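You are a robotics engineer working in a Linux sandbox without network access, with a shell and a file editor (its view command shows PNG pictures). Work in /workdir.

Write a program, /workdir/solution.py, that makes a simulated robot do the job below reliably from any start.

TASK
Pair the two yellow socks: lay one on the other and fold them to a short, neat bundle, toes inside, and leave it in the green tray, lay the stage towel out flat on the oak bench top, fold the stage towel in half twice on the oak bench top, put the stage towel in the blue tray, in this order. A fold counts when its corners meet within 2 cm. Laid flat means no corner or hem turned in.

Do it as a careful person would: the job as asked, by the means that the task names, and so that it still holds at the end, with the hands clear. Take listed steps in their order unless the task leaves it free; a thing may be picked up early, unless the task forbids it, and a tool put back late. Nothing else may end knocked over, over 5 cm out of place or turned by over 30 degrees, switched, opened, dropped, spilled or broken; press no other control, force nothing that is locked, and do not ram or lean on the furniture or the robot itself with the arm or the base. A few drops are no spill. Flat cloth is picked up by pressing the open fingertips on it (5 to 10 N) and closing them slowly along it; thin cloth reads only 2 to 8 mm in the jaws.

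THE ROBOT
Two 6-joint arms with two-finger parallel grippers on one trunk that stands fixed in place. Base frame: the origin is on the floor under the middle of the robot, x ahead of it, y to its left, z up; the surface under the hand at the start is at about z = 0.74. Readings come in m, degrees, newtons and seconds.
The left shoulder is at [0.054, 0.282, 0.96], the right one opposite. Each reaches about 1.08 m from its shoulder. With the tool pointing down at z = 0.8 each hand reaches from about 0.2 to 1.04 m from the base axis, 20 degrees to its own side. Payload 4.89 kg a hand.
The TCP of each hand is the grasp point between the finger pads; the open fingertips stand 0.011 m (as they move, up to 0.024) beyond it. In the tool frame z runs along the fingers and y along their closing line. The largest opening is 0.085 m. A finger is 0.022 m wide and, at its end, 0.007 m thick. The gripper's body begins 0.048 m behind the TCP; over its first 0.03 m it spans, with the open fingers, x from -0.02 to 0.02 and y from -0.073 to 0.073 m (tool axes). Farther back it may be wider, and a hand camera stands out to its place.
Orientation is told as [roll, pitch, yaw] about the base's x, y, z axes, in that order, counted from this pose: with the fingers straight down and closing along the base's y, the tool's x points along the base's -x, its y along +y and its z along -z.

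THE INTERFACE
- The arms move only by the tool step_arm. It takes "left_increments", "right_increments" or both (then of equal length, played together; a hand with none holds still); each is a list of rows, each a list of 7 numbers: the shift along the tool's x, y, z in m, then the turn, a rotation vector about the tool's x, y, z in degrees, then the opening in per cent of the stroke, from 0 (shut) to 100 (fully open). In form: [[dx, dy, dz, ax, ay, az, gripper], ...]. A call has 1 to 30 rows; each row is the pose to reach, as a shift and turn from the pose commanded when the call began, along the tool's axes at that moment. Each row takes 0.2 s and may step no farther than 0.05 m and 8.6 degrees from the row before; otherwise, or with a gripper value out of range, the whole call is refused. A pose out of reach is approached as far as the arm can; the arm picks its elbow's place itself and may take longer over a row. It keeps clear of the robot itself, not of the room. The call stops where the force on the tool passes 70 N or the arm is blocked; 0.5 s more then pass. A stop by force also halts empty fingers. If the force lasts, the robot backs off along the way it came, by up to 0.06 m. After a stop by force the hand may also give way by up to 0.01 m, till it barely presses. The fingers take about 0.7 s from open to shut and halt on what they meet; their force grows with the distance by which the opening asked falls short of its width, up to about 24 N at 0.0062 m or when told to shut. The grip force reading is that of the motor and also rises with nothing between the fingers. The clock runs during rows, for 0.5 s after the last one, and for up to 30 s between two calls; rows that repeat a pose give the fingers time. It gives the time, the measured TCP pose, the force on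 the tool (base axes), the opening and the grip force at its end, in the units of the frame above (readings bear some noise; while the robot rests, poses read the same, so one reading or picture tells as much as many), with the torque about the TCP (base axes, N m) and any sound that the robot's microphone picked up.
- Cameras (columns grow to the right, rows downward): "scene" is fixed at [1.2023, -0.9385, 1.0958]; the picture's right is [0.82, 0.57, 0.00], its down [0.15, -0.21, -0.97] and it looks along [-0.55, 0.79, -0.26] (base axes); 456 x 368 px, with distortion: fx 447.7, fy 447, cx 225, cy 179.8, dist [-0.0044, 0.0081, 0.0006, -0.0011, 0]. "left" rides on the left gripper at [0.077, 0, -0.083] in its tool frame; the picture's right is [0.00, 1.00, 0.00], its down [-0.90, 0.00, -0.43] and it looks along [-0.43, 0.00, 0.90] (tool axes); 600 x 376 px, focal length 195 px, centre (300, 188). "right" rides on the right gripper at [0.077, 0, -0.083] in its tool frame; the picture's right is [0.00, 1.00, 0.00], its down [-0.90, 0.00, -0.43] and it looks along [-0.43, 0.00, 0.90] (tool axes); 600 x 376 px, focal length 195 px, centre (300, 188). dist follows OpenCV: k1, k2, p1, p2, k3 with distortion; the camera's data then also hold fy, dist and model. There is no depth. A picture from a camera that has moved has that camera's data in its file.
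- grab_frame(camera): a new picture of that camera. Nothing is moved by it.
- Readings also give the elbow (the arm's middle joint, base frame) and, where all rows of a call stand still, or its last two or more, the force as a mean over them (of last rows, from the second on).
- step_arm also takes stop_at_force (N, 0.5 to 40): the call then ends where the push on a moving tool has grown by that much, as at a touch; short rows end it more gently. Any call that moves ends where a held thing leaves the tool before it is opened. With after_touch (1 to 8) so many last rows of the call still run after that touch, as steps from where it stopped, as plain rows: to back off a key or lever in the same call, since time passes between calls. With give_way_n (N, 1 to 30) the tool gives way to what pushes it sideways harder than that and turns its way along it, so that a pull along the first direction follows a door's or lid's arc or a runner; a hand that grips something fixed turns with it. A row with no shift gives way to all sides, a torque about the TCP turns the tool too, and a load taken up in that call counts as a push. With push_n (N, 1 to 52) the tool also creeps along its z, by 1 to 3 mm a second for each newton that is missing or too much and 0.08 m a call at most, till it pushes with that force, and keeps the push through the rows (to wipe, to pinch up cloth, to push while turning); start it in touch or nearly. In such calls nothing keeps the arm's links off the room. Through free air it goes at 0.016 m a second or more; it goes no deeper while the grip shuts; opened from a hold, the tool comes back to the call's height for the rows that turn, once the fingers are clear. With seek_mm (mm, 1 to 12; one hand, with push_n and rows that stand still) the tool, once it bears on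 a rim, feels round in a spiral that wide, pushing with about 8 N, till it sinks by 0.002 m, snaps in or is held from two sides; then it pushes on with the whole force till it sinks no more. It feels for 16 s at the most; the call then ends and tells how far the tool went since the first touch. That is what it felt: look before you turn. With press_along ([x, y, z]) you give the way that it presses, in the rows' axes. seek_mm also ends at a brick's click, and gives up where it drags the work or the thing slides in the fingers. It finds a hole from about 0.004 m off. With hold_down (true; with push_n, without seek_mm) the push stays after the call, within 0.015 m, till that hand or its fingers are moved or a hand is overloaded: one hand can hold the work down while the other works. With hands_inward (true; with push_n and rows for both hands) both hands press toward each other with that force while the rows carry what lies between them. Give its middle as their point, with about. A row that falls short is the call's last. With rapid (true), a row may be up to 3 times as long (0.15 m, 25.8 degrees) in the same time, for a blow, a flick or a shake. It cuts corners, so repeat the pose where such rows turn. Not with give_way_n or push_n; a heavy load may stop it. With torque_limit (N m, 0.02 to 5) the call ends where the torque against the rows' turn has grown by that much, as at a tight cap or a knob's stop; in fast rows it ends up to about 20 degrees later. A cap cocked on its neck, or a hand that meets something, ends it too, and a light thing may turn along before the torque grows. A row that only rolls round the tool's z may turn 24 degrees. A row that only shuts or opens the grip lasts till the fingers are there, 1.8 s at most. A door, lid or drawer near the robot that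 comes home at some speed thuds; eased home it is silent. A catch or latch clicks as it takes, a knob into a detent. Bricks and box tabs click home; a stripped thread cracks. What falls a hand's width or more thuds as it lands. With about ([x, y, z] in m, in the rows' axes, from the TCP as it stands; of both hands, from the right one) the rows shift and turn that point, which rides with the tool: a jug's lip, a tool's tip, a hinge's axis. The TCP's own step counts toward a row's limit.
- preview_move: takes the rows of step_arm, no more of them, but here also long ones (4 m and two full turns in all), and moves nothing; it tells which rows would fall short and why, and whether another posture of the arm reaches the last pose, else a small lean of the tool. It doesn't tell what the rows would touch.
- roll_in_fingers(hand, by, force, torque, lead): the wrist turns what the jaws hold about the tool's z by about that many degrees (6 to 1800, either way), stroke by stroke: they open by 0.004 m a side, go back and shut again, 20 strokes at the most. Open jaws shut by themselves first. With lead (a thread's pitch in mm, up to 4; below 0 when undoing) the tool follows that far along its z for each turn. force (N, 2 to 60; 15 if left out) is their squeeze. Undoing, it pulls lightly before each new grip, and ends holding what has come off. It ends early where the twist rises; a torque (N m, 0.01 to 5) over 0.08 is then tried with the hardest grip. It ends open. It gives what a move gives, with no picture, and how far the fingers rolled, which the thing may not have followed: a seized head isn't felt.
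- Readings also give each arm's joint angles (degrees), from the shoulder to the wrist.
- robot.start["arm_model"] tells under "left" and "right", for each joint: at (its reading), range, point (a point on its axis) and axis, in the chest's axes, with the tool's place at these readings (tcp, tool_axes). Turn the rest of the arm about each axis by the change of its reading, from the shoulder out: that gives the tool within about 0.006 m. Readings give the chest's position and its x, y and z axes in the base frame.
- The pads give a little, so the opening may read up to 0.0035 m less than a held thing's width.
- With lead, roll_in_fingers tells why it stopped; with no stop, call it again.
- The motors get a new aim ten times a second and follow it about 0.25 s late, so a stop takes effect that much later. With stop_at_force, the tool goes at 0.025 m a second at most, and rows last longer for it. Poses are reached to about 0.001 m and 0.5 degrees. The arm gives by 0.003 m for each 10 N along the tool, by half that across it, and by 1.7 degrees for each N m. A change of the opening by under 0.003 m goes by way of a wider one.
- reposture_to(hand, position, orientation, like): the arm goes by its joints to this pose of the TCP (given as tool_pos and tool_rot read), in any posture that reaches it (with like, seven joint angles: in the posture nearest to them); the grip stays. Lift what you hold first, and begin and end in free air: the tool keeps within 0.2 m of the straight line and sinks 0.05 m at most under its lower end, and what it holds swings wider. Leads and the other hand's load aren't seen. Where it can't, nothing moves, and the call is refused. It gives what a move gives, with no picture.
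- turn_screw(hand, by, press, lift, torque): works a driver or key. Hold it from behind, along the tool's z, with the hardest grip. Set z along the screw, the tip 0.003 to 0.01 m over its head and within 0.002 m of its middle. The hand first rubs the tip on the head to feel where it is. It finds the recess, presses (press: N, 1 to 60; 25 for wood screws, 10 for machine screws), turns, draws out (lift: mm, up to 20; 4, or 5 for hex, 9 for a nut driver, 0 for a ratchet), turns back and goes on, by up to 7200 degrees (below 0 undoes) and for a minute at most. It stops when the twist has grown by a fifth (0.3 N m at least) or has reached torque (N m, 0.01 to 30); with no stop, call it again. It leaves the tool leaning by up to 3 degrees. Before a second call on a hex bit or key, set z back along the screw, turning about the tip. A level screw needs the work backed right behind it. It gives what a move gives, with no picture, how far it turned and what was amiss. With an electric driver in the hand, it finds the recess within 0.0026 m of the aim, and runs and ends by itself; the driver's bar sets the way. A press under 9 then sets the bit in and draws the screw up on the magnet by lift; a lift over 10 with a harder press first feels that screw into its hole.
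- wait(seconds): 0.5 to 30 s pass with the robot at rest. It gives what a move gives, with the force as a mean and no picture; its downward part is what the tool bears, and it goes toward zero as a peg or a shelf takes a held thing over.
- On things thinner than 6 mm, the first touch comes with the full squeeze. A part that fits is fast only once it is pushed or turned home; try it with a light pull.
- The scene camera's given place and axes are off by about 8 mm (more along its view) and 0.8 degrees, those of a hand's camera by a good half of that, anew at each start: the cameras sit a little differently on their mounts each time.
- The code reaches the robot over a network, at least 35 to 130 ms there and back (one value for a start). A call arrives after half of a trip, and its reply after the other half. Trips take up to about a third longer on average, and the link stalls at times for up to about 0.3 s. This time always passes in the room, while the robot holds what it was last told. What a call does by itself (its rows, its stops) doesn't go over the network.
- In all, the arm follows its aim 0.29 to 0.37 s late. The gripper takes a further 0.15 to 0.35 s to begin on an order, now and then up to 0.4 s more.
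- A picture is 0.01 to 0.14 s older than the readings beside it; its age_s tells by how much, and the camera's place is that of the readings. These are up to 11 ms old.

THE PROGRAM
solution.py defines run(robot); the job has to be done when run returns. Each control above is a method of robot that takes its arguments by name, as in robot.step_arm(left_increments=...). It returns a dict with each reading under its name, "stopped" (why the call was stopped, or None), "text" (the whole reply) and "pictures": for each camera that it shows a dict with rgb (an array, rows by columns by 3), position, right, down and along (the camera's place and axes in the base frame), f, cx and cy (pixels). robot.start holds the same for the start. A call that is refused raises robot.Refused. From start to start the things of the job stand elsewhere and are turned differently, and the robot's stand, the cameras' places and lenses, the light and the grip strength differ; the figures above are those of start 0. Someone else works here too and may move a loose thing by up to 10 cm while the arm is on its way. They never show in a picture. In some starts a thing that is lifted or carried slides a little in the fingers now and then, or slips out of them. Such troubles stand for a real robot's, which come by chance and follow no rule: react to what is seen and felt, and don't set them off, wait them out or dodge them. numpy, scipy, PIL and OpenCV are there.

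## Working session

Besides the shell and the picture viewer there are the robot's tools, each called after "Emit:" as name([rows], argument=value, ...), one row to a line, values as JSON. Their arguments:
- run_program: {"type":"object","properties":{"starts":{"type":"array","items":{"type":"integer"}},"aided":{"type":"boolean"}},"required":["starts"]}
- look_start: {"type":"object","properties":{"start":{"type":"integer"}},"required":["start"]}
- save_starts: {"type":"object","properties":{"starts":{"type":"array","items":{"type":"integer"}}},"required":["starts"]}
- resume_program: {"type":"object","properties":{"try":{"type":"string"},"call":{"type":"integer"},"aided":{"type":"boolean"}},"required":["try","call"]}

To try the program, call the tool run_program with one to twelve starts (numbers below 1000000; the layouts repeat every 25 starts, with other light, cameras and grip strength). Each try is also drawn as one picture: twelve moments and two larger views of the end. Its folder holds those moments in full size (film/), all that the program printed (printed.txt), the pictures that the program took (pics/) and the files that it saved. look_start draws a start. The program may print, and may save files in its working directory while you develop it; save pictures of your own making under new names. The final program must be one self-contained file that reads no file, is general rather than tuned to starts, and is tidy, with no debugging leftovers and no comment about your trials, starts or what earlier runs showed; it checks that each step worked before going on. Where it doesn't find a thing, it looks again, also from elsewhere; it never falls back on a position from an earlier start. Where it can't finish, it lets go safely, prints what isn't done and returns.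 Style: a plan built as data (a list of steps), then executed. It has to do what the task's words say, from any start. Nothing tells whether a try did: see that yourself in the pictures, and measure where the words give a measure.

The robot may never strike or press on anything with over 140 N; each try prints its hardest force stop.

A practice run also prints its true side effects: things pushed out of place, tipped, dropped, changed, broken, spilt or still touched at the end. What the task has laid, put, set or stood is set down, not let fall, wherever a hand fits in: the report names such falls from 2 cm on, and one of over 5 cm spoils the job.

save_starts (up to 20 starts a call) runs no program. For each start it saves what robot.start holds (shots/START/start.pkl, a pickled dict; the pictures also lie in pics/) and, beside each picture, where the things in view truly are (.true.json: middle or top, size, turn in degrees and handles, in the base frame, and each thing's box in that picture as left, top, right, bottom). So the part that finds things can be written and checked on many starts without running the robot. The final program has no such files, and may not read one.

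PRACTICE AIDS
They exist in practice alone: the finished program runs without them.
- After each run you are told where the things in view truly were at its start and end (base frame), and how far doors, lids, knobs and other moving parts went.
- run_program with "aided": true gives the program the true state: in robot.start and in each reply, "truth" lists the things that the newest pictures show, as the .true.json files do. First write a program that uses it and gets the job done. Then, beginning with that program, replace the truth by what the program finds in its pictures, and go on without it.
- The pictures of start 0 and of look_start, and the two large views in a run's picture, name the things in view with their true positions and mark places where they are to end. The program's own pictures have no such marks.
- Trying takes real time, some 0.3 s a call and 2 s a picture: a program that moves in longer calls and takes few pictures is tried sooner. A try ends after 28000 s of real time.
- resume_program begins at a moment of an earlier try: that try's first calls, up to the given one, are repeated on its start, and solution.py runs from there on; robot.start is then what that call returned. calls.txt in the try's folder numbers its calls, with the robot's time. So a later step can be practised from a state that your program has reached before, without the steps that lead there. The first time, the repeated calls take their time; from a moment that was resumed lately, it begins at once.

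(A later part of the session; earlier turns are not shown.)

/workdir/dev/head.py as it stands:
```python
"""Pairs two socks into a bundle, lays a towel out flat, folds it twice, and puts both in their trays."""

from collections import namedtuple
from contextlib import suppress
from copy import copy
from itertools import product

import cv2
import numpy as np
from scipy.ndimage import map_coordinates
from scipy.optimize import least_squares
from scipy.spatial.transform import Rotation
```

```bash
cd /workdir/dev; sed -n 1000,1480p ../solution.py
```

```text
    place.confirm(grips[1], "socks", top, cloth)
    place.pinch(grips, BENCH + 0.002, 0.0011)
    place.pair = lower
    lift, lay = sock_path(grips, upper, lower)
    place.arms.move(*lift, {"rows": 2})
    place.arms.move(*lay, pace=0.025)
    place.unpinch({hand: lower.way(HOLLOW) for hand in HANDS}, 0.05)


def socks_stacked(place):
    place.expect((0.81, place.middle), 0.54)
    top, cloth = place.find("socks", 0.003)
    return place.pair is not None and len(parts_of(cloth)) == 1 and 0.85 < top.area(cloth) / SOCK_AREA < 1.3


def turn_over(place, hand, goal, out, opening):
    """Carries the held end over in an arc, like a page, and leaves it there."""
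    start = place.arms.pose[hand]
    arc = [(start.toward(goal, (1 - np.cos(t)) / 2), np.sin(t)) for t in np.radians([25, 50, 75, 100, 125, 150, 180])]
    place.arms.move(*[{hand: pose.but(z=pose.z + 0.3 * dist(start.xy, goal.xy) * lift)} for pose, lift in arc], pace=0.03)
    place.release({hand: out}, opening, 0.04, 0.004)


def fold_toes(place):
    """Folds both feet back along the legs."""
    top, cloth = place.find("socks", 0.003)
    pair = next(iter(find_socks(top, 1, place.pair.mirror)), None)
    fold = pair and toe_fold(place, pair)
    if not fold:
        raise Setback("no way to take the toes")
    grip, goal, out = fold
    place.pair = pair
    place.hover(grip)
    place.confirm(grip, "socks", top, cloth)
    place.pinch([grip], BENCH + 0.002, 0.003 if place.wary else 0.0011)
    place.expect(pair.point((0.14, 0.03)), 0.32, BENCH + 0.01)
    turn_over(place, grip.hand, goal, out, 0.02)


def see_pair(place):
    """The outline of the folded pair in the leg's own axes, which are brought to where the cuffs now are."""
    top, cloth = place.find("socks", 0.003)
    pair, outline = place.pair, top.outline(parts_of(cloth)[0])
    own = (outline - pair.origin) @ pair.axes.T
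    cuff = own[own[:, 0] < own[:, 0].min() + 0.03]
    shift = np.array([cuff[:, 0].min(), (cuff[:, 1].min() + cuff[:, 1].max()) / 2])
    pair.origin = pair.point(shift)
    return top, cloth, own - shift


def toes_folded(place):
    length, width = np.ptp(see_pair(place)[2], axis=0)
    return length < 0.28 and width < 0.17


def far_end(own, across):
    return own[np.where(np.abs(own[:, 1] - across) < 0.006, own[:, 0], -1).argmax()]


def fold_heels(place):
    """Folds the heel end over the toes, first drawing the pair clear of the boxes and into the right hand's reach."""
    def awkwardness(draw):
        room = min(box.outside(pair.point((draw - 0.05, 0))) for box in place.boxes.values())
        return max(dist(pair.point((0.09 + draw, 0)), ARM_BASE["right"]), 0.96) - 3 * min(room, 0)

    top, cloth, own = see_pair(place)
    pair, end = place.pair, far_end(own, 0.015)
    draw = min(np.arange(0, 0.13, 0.02), key=awkwardness)
    hand = min(HANDS, key=lambda h: max(dist(pair.point((u + draw, 0)), ARM_BASE[h]) for u in (0.0, end[0])))
    grip = place.best((Grip(hand, pair.point(end), pair.way(20), Bite(0.04, 0.06, roll), flip)
                       for roll, flip in product((12, 6), (1, -1))), 180)
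    if not grip:
        raise Setback("no way to take the heels")
    place.hover(grip)
    place.confirm(grip, "socks", top, cloth)
    place.pinch([grip], BENCH + 0.004, 0.0055 if place.wary else 0.0011)
    held = place.arms.pose[hand]
    if draw:
        place.arms.move({hand: held.but(xy=held.xy + pair.way(0) * (draw + 0.005))}, pace=0.02)
    place.expect(pair.point((0.08 + draw, 0)), 0.28, BENCH + 0.015)
    turn_over(place, hand, Pose(pair.point((0.04 + draw, 0)), BENCH + 0.028, facing(held, pair.way(175))), pair.way(175), 0.028)


def socks_bundled(place):
    length, width = np.ptp(see_pair(place)[2], axis=0)
    return length < 0.16 and width < 0.15


def stow_bundle(place):
    """Takes the bundle by its closed end and lays it in the green tray."""
    top, cloth, own = see_pair(place)
    pair = place.pair
    end = far_end(own, (own[:, 1].min() + own[:, 1].max()) / 2)
    grip = place.best((Grip("right", pair.point(end), pair.way(0), Bite(0.045, 0.065, roll), flip)
                       for roll, flip in product((12, 6), (1, -1))), 180)
    if not grip:
        raise Setback("no way to take the bundle")
    place.hover(grip)
    place.confirm(grip, "socks", top, cloth)
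    place.pinch([grip], BENCH + 0.004, 0.005, 9.0)
    stow(place, grip, end[0], "green", np.sign(grip.out[1]), 0.026)


def bundle_stowed(place):
    top, cloth = place.find("socks", 0.003)
    outline = top.outline(cloth)
    return lies_in(place.boxes["green"], outline) and 2 * Box(outline, 0).half.max() < 0.16


# ---------------------------------------------------------------- the towel

HEM_BITE = Bite(0.028, 0.04, 6)
HALF_LENGTH = TOWEL_LENGTH / 2

# How a hand takes an edge: how far beside the corner, with which bite, on which side its camera is, the usual
# length of the tab that then sticks out of the fingers, and its lean along the edge.
Hold = namedtuple("Hold", "beside bite side tab lean", defaults=(0.0,))


def see_sheet(place):
    sheet = Sheet(*place.find("towel", 0.012))
    return sheet


def short_edge(place, kind, floor):
    """A view of the towel, and the open corners at the ends of a short edge: for the left hand and for the right."""
    basket = place.boxes["basket"]
    for offset, height in (((-0.01, -0.05), 0.42), ((0.04, 0.0), 0.48), ((0.02, -0.12), 0.4)):
        place.expect((basket.centre if kind == "heap" else np.array([0.81, place.middle])) + offset, height, floor)
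        top, cloth = place.find(kind, 0.012)
        corners = find_corners(top, cloth, towel_in(top, "oak")[1])
        pairs = [(a, b) for a, b in product(corners, corners)
                 if a.mirror < b.mirror and 0.2 < dist(a.xy, b.xy) < 0.32 and -30 < heading(a.xy - b.xy) < 140
                 and min(a.short @ unit(b.xy - a.xy), b.short @ unit(a.xy - b.xy)) > 0.7]
        if pairs:
            return top, cloth, max(pairs, key=lambda pair: pair[0].score + pair[1].score)
    raise Setback("no two corners of the towel lie open")


def corner_grip(place, hand, corner, skews, nods):
    """A grip on the long edge beside a corner that clears the boxes, or None."""
    for skew in skews:
        grip = place.best((Grip(hand, corner.xy + corner.long * 0.014, way(heading(-corner.short) + skew), bite,
                                LEFTWARD[hand], -corner.long * nod)
                           for bite, nod in product((HEM_BITE, Bite(0.028, 0.037, 3)), nods)), 90)
        if grip:
            return grip
    return None


def corner_grips(place, corners, skews):
    """Grips for both hands, the left one leaning so far that its arm keeps well clear of the right one; or None."""
    right = corner_grip(place, "right", corners[1], skews, (0, 8))
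    for nods in ((0, 12, 24), (12, 24), (24,)):
        left = right and corner_grip(place, "left", corners[0], skews, nods)
        if left and place.arms.reaches(*[{"left": left.open.but(xy=left.open.xy - (0, 0.025), z=z),
                                          "right": right.open.but(z=z)} for z in (0.87, 0.81, 0.75)]):
            return [left, right]
    return None


def shift_towel(place, heart, corners, floor):
    """Takes the towel by its middle and slides it to where the hands have room at those corners."""
    ends, basket = np.array([corner.xy for corner in corners]), place.boxes["basket"]
    if place.towel_out:
        shift = (0.8, place.middle) - ends.mean(axis=0)
    else:
        own, free = (ends - basket.centre) @ basket.axes.T, basket.half - (0.088, 0.07)
        shift = (np.maximum(-free - own.min(axis=0), 0) - np.maximum(own.max(axis=0) - free, 0)) @ basket.axes
    inward = unit(sum(corner.long for corner in corners))
    shift = unit(shift + 0.002 * inward) * np.clip(1.4 * np.linalg.norm(shift), 0.03, 0.09)
    pose = Pose(heart + inward * 0.01, floor, 180 + wrap(heading(inward) - 90, 180), gap=0.075)
    place.slide("left", pose, shift)


def take_corners(place):
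    """Pinches the towel by both ends of a short edge, first sliding it away from walls that leave no room."""
    arms = place.arms
    kind, floor = ("towel", BENCH + 0.002) if place.towel_out else ("heap", BENCH + 0.007)
    if not place.wary:
        see_basket(place)
    for skews in ((0,), (0, -15, 15), (0, -15, 15), (0, -15, 15, -28)):
        top, cloth, corners = short_edge(place, kind, floor)
        grips = corner_grips(place, corners, skews)
        if grips:
            break
        shift_towel(place, top.grid[cloth].mean(axis=0), corners, floor)
    else:
        raise Setback("no room to take the towel")
    arms.move(*place.rise(), {"left": grips[0].open.but(z=0.87), "right": arms.pose["right"].but(side=grips[1].open.side)})
    place.hover(*grips, z=0.87)
    place.confirm(grips[1], kind, top, cloth)
    place.pinch(grips, floor, 0.0011)


def spread_towel(place):
    """Lets the towel hang from a short edge before the bench, and draws it up over the front edge."""
    arms, width = place.arms, TOWEL_WIDTH - 2 * HEM_BITE.inset + 0.004
    take_corners(place)
    middle, turn = (arms.pose["left"].xy + arms.pose["right"].xy) / 2, heading(arms.pose["left"].xy - arms.pose["right"].xy)
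    front, lane = place.front, np.mean(free_strip(place))

    def both(x, y, height, angle=90.0):
        return {h: Pose((x, y) + LEFTWARD[h] * way(angle) * width / 2, BENCH + height, 90 + angle) for h in HANDS}

    arms.move({h: arms.pose[h].but(z=0.84) for h in HANDS}, both(*middle - (0.1, 0.03), 0.31, turn + (90 - turn) / 3),
              both(front + 0.045, (2 * middle[1] + lane) / 3 - 0.02, 0.46, 90 - (90 - turn) / 4.5),
              both(front - 0.055, lane, 0.46), {"rows": 2})
    place.towel_out = True
    place.expect((front + 0.24, lane), 0.44, lengthwise=True)
    end = both(front + TOWEL_LENGTH + 0.012, lane, 0.004)
    for hand, pose in end.items():
        swept = pose.but(xy=pose.xy + (0, 0.035 * LEFTWARD[hand]), gap=0.02)
        pose.lean = in_reach(hand, swept, way(heading(pose.xy - ARM_BASE[hand]) / 2), 45).lean
    arms.move(both(front - 0.055, lane, 0.1), both(front + 0.195, lane, 0.064),
              {h: p.but(xy=p.xy - (0.03, 0), z=p.z + 0.015) for h, p in end.items()}, {**end, "pace": 0.02}, pace=0.035)
    place.release({hand: way(90 * LEFTWARD[hand]) for hand in HANDS}, 0.018, 0.035)


def towel_flat(place):
    sheet = see_sheet(place)
    excess = sheet.excess(TOWEL_LENGTH, TOWEL_WIDTH)
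    whole = np.abs(excess).max() < 0.018 and sheet.area > 0.95 * TOWEL_LENGTH * TOWEL_WIDTH
    return whole and sheet.corners[:, 0].min() > place.front + 0.009


def corners_near(place, guesses, out, layers):
    """The corners at both ends of an edge, as each hand's camera sees its own from close by."""
    corners, across = {}, unit(guesses["left"] - guesses["right"])
    for hand, guess in guesses.items():
        top = place.view(hand, guess, 0.1, BENCH + 0.004 * layers)
        parts = parts_of(place.cloth_in(top, "towel"))
        if not parts:
            raise Setback("a corner of the towel is not in sight")
        outline = top.outline(parts[0])
        corners[hand] = np.array(sharpened(outline, outline[(outline @ (out + across * LEFTWARD[hand])).argmax()]), float)
    return corners


def take_edge(place, corners, out, holds, layers):
    """Pinches an edge of the towel with both hands, each beside its corner."""
    def grips_at(corners):
        across = unit(corners["right"] - corners["left"])
        grips = [place.best((Grip(h, corners[h] + across * LEFTWARD[h] * hold.beside, out, hold.bite, flip, across * hold.lean)
                             for flip in (1, -1)), hold.side) for h, hold in holds.items()]
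        if None in grips:
            raise Setback("no room to take the towel's edge")
        return grips

    grips = grips_at(corners)
    place.arms.move(*place.rise(), {g.hand: g.open.but(xy=g.open.xy + (0, 0.13 * LEFTWARD[g.hand]), z=0.9) for g in grips},
                    {g.hand: g.open.but(z=0.85) for g in grips}, {"rows": 1})
    seen = corners_near(place, corners, out, layers)
    if max(dist(seen[h], corners[h]) for h in HANDS) < 0.025:
        grips = grips_at(seen)
    elif place.wary:
        raise Setback("the towel has been moved")
    place.pinch(grips, BENCH + 0.001 + 0.001 * layers, 0.0011)
    return grips


def peel(place, grips):
    """Lifts a pinched edge a little, and lays it back if one of its layers has stayed behind."""
    arms = place.arms
    low = {grip.hand: arms.pose[grip.hand] for grip in grips}
    arms.move({grip.hand: low[grip.hand].but(xy=low[grip.hand].xy - grip.out * 0.035, z=BENCH + 0.065) for grip in grips},
              {"rows": 1}, pace=0.02)
    for grip in grips:
        top = place.view(grip.hand, grip.edge, 0.05, BENCH + 0.004)
        vacated = top.seen & (np.linalg.norm(top.grid - grip.edge + grip.out * 0.008, axis=-1) < 0.012)
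        if place.cloth_in(top, "towel")[vacated].sum() > 0.4 * vacated.sum():
            arms.move({hand: pose.but(z=pose.z + 0.004) for hand, pose in low.items()}, pace=0.02)
            place.unpinch({grip.hand: grip.out for grip in grips}, 0.06)
            raise Setback("a layer has stayed behind")


class Bar:
    """Both hands with an edge stretched between them, moved as one."""

    def __init__(self, arms, holds):
        left, right = (arms.pose[hand] for hand in HANDS)
        self.holds, self.width = holds, dist(left.xy, right.xy) - 0.002
        self.middle, self.turn = (left.xy + right.xy) / 2, heading(left_of(right.xy - left.xy))
        self.sides = {hand: facing(arms.pose[hand], way(self.turn)) - self.turn for hand in HANDS}

    def at(self, middle, height, turn):
        leftward = way(turn + 90)
        return {h: Pose(middle + leftward * LEFTWARD[h] * self.width / 2, BENCH + height, self.sides[h] + turn, -leftward * hold.lean)
                for h, hold in self.holds.items()}


def fold_ahead(place, bar, drawn, turn, length, layers, aside=0.0):
    """Draws the held edge back to that spot, sees how far the opposite edge has followed, and lays the one on the other.

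    That distance tells whether a longer tab than usual sticks out of the fingers. A second, steeper look refines it.
    """
    arms, holds, ahead, leftward = place.arms, bar.holds, way(turn), way(turn + 90)
    arms.move(*[bar.at(drawn + ahead * along * length, height * length, turn)
                for along, height in ((0.1, 0.14), (0, 0.12), (0, 0.12), (0.12, 0.2), (0.26, 0.31), (0.26, 0.31))], pace=0.025)
    hands = {hand: pose.xy for hand, pose in bar.at(drawn, 0, turn).items()}
    corners = {h: hands[h] + ahead * (length - 0.03) + leftward * LEFTWARD[h] * holds[h].beside for h in HANDS}
    for stretch in ((0, 0.3, 0.55, 0.55, 0.55), (0.75, 0.9, 1)):
        corners = corners_near(place, corners, ahead, layers)
        tabs = {h: float(np.clip(length - 0.006 - (corners[h] - hands[h]) @ ahead, holds[h].tab, 0.06)) for h in HANDS}
        turn = heading(left_of(corners["right"] - corners["left"]))
        middle = sum(corners[h] + way(turn + 90) * (aside - LEFTWARD[h] * holds[h].beside) for h in HANDS) / 2
        goal = {h: pose.but(xy=pose.xy - way(turn) * tabs[h])
                for h, pose in bar.at(middle, 0.013 + 0.007 * layers, turn).items()}
        peak = {h: pose.but(xy=(hands[h] + pose.xy) / 2, z=BENCH + 0.46 * dist(hands[h], pose.xy)) for h, pose in goal.items()}
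        arms.move(*[{h: peak[h].toward(goal[h], t).but(z=peak[h].toward(goal[h], t * t).z) for h in HANDS} for t in stretch],
                  pace=0.025)
    place.unpinch({hand: way(turn) for hand in HANDS}, 0.75 * max(tabs.values()) + 0.034)
    arms.move({h: p.but(xy=p.xy + (0, 0.12 * LEFTWARD[h]), z=0.9) for h, p in arms.pose.items()})
    place.expect(middle - ahead * length / 4, 0.33, BENCH + 0.002 + 0.005 * layers)


def halve_towel(place):
    """Takes the near edge, draws the towel to the front of the bench, and lays that edge on the far one.

    It goes down a little to the left, since the upper half will take the shorter way round the second fold.
    """
    sheet = see_sheet(place)
    corners = {"left": sheet.corners[3], "right": sheet.corners[0]}
    margins = {hand: np.clip(corner[0] - place.front - 0.006, 0.006, 0.014) for hand, corner in corners.items()}
    holds = {h: Hold(0.022, Bite(0.019, 0.019 + margins[h], 6), 180 - 90 * LEFTWARD[h], tab=0.014) for h in HANDS}
    take_edge(place, corners, -sheet.axes[0], holds, 1)
    bar, ahead = Bar(place.arms, holds), sheet.axes[0]
    fold_ahead(place, bar, bar.middle - ahead * max(bar.middle[0] - place.front + 0.14, 0.09), heading(ahead), TOWEL_LENGTH, 1, 0.011)


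def towel_halved(place):
    return np.abs(see_sheet(place).excess(HALF_LENGTH, TOWEL_WIDTH)).max() < 0.03


def room_beside(place, sheet):
    """How far the towel's right edge lies from the trays."""
    return min(place.boxes[name].outside(sheet.corners[:2]).min() for name in ("blue", "green"))


def clear_towel(place):
    """Slides the halved towel to the left if a tray would be in the way of the fingers."""
    sheet = see_sheet(place)
    room = room_beside(place, sheet)
    if room < 0.055:
        place.nudge(sheet.centre + sheet.axes[1] * 0.1, sheet.axes[1] * min(0.07 - room, 0.06), BENCH + 0.004)


def towel_clear(place):
    return towel_halved(place) and room_beside(place, see_sheet(place)) > 0.05


def quarter_towel(place):
    """Takes the right edge of the halved towel and lays it on the left one."""
    sheet = see_sheet(place)
    holds = {"left": Hold(0.03, Bite(0.036, 0.05, 10), 180, tab=0.039, lean=22),
             "right": Hold(0.022, Bite(0.035, 0.05, 12), 180, tab=0.034)}
    grips = take_edge(place, {"left": sheet.corners[0], "right": sheet.corners[1]}, -sheet.axes[1], holds, 2)
    bar = Bar(place.arms, holds)
    peel(place, grips)
    draw = np.clip(min(sheet.centre[1] + 0.06, bar.middle[1] - free_strip(place)[0] - 0.05), 0.03, 0.09)
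    fold_ahead(place, bar, bar.middle - sheet.axes[1] * draw, heading(sheet.axes[1]), TOWEL_WIDTH, 2, 0.004)


def towel_quartered(place):
    sheet = see_sheet(place)
    sides = sorted((HALF_LENGTH, TOWEL_WIDTH / 2), reverse=bool(sheet.size[0] > sheet.size[1]))
    return np.abs(sheet.excess(*sides)).max() < 0.035


def hem_way(sheet):
    """The way from the middle of the folded towel to its four hems, which point ahead at first and later to the right."""
    long = sheet.axes[sheet.size.argmax()]
    return long * np.sign(long @ way(-45))


def see_blue_tray(place):
    place.go_over("right", place.boxes["blue"].centre, 0.42)
    return box_again(place, "blue")


def turn_towel(place):
    """Presses on the folded towel with the open fingers, and slides it round till its hems face the blue tray."""
    tray, sheet = see_blue_tray(place), see_sheet(place)
    start = Pose(sheet.centre, BENCH + 0.016, 270 + heading(hem_way(sheet)), gap=FULL_GAP)
    start = in_reach("right", start, left_of(hem_way(sheet)) * np.sign(left_of(hem_way(sheet)) @ (start.xy - ARM_BASE["right"])))
    goal = start.but(xy=tray.point(0, 1, 0.085 + HALF_LENGTH / 2), side=180 + heading(tray.axes[0]), lean=(0, 0))
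    place.arms.move(*place.rise(), {"right": start.but(z=0.86), "left": place.parked("left")},
                    {"right": start.but(z=0.79)}, {"right": start, "pace": 0.012})
    place.arms.move({"right": start, "rows": 4}, {"right": goal, "rows": 22}, {"rows": 2}, push_n=4.0)
    place.arms.move({"right": goal.but(z=0.86)})
    place.expect(goal.xy, 0.3, BENCH + 0.012)


def towel_turned(place):
    sheet, tray = see_sheet(place), place.boxes["blue"]
    in_line = hem_way(sheet) @ -tray.axes[1] > 0.97 and abs((sheet.centre - tray.centre) @ tray.axes[0]) < 0.025
    return in_line and towel_quartered(place)


def stow_towel(place):
    """Takes the folded towel by its hems, which keeps the corners together, and draws it over the tray's wall."""
    tray = see_blue_tray(place)
    top, cloth = place.find("towel", 0.012)
    sheet, bite, aside = Sheet(top, cloth), Bite(0.058, 0.074, 12), 0.005
    out = hem_way(sheet)
    grip = place.best([Grip("right", sheet.edge(sheet.centre + left_of(out) * aside, out), out, bite, -1)], 180)
    if not grip:
        raise Setback("no way to take the folded towel")
    place.hover(grip)
    place.confirm(grip, "towel", top, cloth)
    place.pinch([grip], BENCH + 0.002, 0.003)
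    peel(place, [grip])
    inward, wall = -tray.axes[1], tray.point(0, 1) + tray.axes[0] * aside
    side, end = facing(grip.shut, inward), tray.half[1] + HALF_LENGTH / 2 - bite.inset + 0.005
    path = ((-0.04, 0.1), (0.03, 0.13), (0.085, 0.138), (0.11, 0.122), (0.143, 0.09), (0.18, 0.054), (end, 0.024))
    place.arms.move(*[{"right": Pose(wall + inward * depth, BENCH + height, side, -inward * bite.roll)} for depth, height in path],
                    pace=0.02)
    place.unpinch({"right": inward}, bite.inset + 0.017)
    place.expect(tray.centre, 0.28, BENCH + 0.019)


def towel_stowed(place):
    return lies_in(place.boxes["blue"], see_sheet(place).outline) and towel_quartered(place)


# ---------------------------------------------------------------- the plan

# A step that is broken off is tried again; one that got through but fails its check, only if it is repeatable.
# A step that builds on the last one first checks that one again, and goes back to it if need be.
Step = namedtuple("Step", "name action check repeatable builds_on_last", defaults=(False, False))

PLAN = [
    Step("find the trays and the basket", find_boxes, boxes_known, repeatable=True),
    Step("lay one sock on the other", stack_socks, socks_stacked, repeatable=True),
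    Step("fold the toes in", fold_toes, toes_folded, repeatable=True),
    Step("fold the socks to a bundle", fold_heels, socks_bundled),
    Step("put the bundle in the green tray", stow_bundle, bundle_stowed),
    Step("bring the basket within reach", draw_basket, basket_in_reach),
    Step("lay the towel out flat", spread_towel, towel_flat, repeatable=True),
    Step("fold the towel in half", halve_towel, towel_halved, builds_on_last=True),
    Step("slide the towel clear of the trays", clear_towel, towel_clear, repeatable=True),
    Step("fold the towel in half again", quarter_towel, towel_quartered, builds_on_last=True),
    Step("turn the towel toward the blue tray", turn_towel, towel_turned, repeatable=True),
    Step("put the towel in the blue tray", stow_towel, towel_stowed, builds_on_last=True),
]
TRIES = 4


def goes_well(place, name, call):
    """Whether an action gets through or a check holds. After a setback the hands are emptied."""
    try:
        outcome = call(place)
        return outcome is None or bool(outcome)
    except (Setback, place.robot.Refused) as trouble:
        print(f"{name}: {trouble}")
        with suppress(Setback, place.robot.Refused):
            place.let_go()
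        return False


def run(robot):
    place, index, tries = Workplace(robot), 0, [0] * len(PLAN)
    while index < len(PLAN) and tries[index] < TRIES:
        step = PLAN[index]
        place.wary = tries[index] == 0
        tries[index] += 1
        finished = goes_well(place, step.name, step.action)
        if goes_well(place, step.name, step.check):
            index += 1
        elif finished and not step.repeatable:
            break
        elif step.builds_on_last and not goes_well(place, step.name, PLAN[index - 1].check):
            index -= 1
    if index < len(PLAN):
        print("Not done:", "; ".join(step.name for step in PLAN[index:]))
    goes_well(place, "stand back", Workplace.stand_back)
```

```bash
cd /workdir/dev; grep -nE '^.{121,}$' head.py motion.py vision.py socksee.py towelsee.py prim.py job.py | grep -v '# dev$'; grep -n -A4 'def see_sheet' job.py
```

```text
socksee.py:46:    fit = least_squares(misses, np.zeros(3), lambda p: np.transpose([(misses(p + d) - misses(p - d)) / 0.001 for d in np.eye(3) * 0.0005]),
towelsee.py:42:            score = (share(cloth, near & (depth > 0) & (depth < 0.01)) * share(ground, near & (depth < 0) & (depth > -0.01))) ** 2
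prim.py:14:    points += [[x, y, -0.068 + 0.45 * max(x - 0.077, 0)] for x in np.arange(0.03, 0.101, 0.007) for y in (-0.022, 0, 0.022)]
prim.py:30:        start = Pose(edge + out * (bite.opening / 2 - bite.inset), BENCH, wrist_side(hand, edge, heading(out) + 90 * flip),
prim.py:138:        both = close.seen & (top.at(top.seen, close.grid) > 0.99) & (np.linalg.norm(close.grid - grip.edge, axis=-1) < 0.065)
prim.py:190:                  {**each(sweep + 0.004, rise + 0.012, opening + 0.026), "rows": 3}, {"rows": 2}, each(sweep + 0.005, 0.07, opening + 0.026))
prim.py:197:        self.arms.move({**wide, "rows": 5}, {"rows": 2}, {h: pose.but(z=pose.z + 0.07) for h, pose in wide.items()}, pace=0.025)
prim.py:207:        arms.move({hand: shut.but(z=there.z)}, {hand: there}, {"rows": 1}, {hand: there.but(gap=0.06), "rows": 3}, {"rows": 3},
prim.py:215:            box.clearance(hand_skin(in_reach(hand, p.but(xy=p.xy + s)))) for box in self.boxes.values() for s in (0, shift))))
prim.py:216:        self.arms.move(*self.rise(), {hand: pose.but(z=0.86), other: self.parked(other)}, {hand: pose.but(z=floor + 0.03)},
job.py:60:            place.arms.move({hand: pose.but(xy=(min(pose.xy[0], 0.78), pose.xy[1]), z=BENCH + height - 0.1)}, {"rows": 1})
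job.py:86:    arms.move({"left": held.but(z=0.86, gap=0.045)}, {"left": held.but(gap=0.045), "pace": 0.02}, {"left": held, "rows": 5}, {"rows": 2})
job.py:222:    place.arms.move(*[{hand: pose.but(z=pose.z + 0.3 * dist(start.xy, goal.xy) * lift)} for pose, lift in arc], pace=0.03)
job.py:285:    turn_over(place, hand, Pose(pair.point((0.04 + draw, 0)), BENCH + 0.028, facing(held, pair.way(175))), pair.way(175), 0.028)
job.py:399:    arms.move(*place.rise(), {"left": grips[0].open.but(z=0.87), "right": arms.pose["right"].but(side=grips[1].open.side)})
job.py:409:    middle, turn = (arms.pose["left"].xy + arms.pose["right"].xy) / 2, heading(arms.pose["left"].xy - arms.pose["right"].xy)
job.py:445:        corners[hand] = np.array(sharpened(outline, outline[(outline @ (out + across * LEFTWARD[hand])).argmax()]), float)
job.py:454:        grips = [place.best((Grip(h, corners[h] + across * LEFTWARD[h] * hold.beside, out, hold.bite, flip, across * hold.lean)
job.py:461:    place.arms.move(*place.rise(), {g.hand: g.open.but(xy=g.open.xy + (0, 0.13 * LEFTWARD[g.hand]), z=0.9) for g in grips},
job.py:476:    arms.move({grip.hand: low[grip.hand].but(xy=low[grip.hand].xy - grip.out * 0.035, z=BENCH + 0.065) for grip in grips},
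job.py:499:        return {h: Pose(middle + leftward * LEFTWARD[h] * self.width / 2, BENCH + height, self.sides[h] + turn, -leftward * hold.lean)
job.py:504:    """Draws the held edge back to that spot, sees how far the opposite edge has followed, and lays the one on the other.
job.py:510:                for along, height in ((0.1, 0.14), (0, 0.12), (0, 0.12), (0.12, 0.2), (0.26, 0.31), (0.26, 0.31))], pace=0.025)
job.py:521:        peak = {h: pose.but(xy=(hands[h] + pose.xy) / 2, z=BENCH + 0.46 * dist(hands[h], pose.xy)) for h, pose in goal.items()}
job.py:522:        arms.move(*[{h: peak[h].toward(goal[h], t).but(z=peak[h].toward(goal[h], t * t).z) for h in HANDS} for t in stretch],
job.py:544:    fold_ahead(place, bar, bar.middle - ahead * max(bar.middle[0] - place.front + 0.14, 0.09), heading(ahead), TOWEL_LENGTH, 1, 0.011)
job.py:588:    """The way from the middle of the folded towel to its four hems, which point ahead at first and later to the right."""
job.py:602:    start = in_reach("right", start, left_of(hem_way(sheet)) * np.sign(left_of(hem_way(sheet)) @ (start.xy - ARM_BASE["right"])))
job.py:635:    place.arms.move(*[{"right": Pose(wall + inward * depth, BENCH + height, side, -inward * bite.roll)} for depth, height in path],
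325:def see_sheet(place):
326-    sheet = Sheet(*place.find("towel", 0.012))
327-    log("sheet", sheet.corners, "sides", sheet.sides, "size", sheet.size, "area", sheet.area)  # dev
328-    return sheet
329-
```

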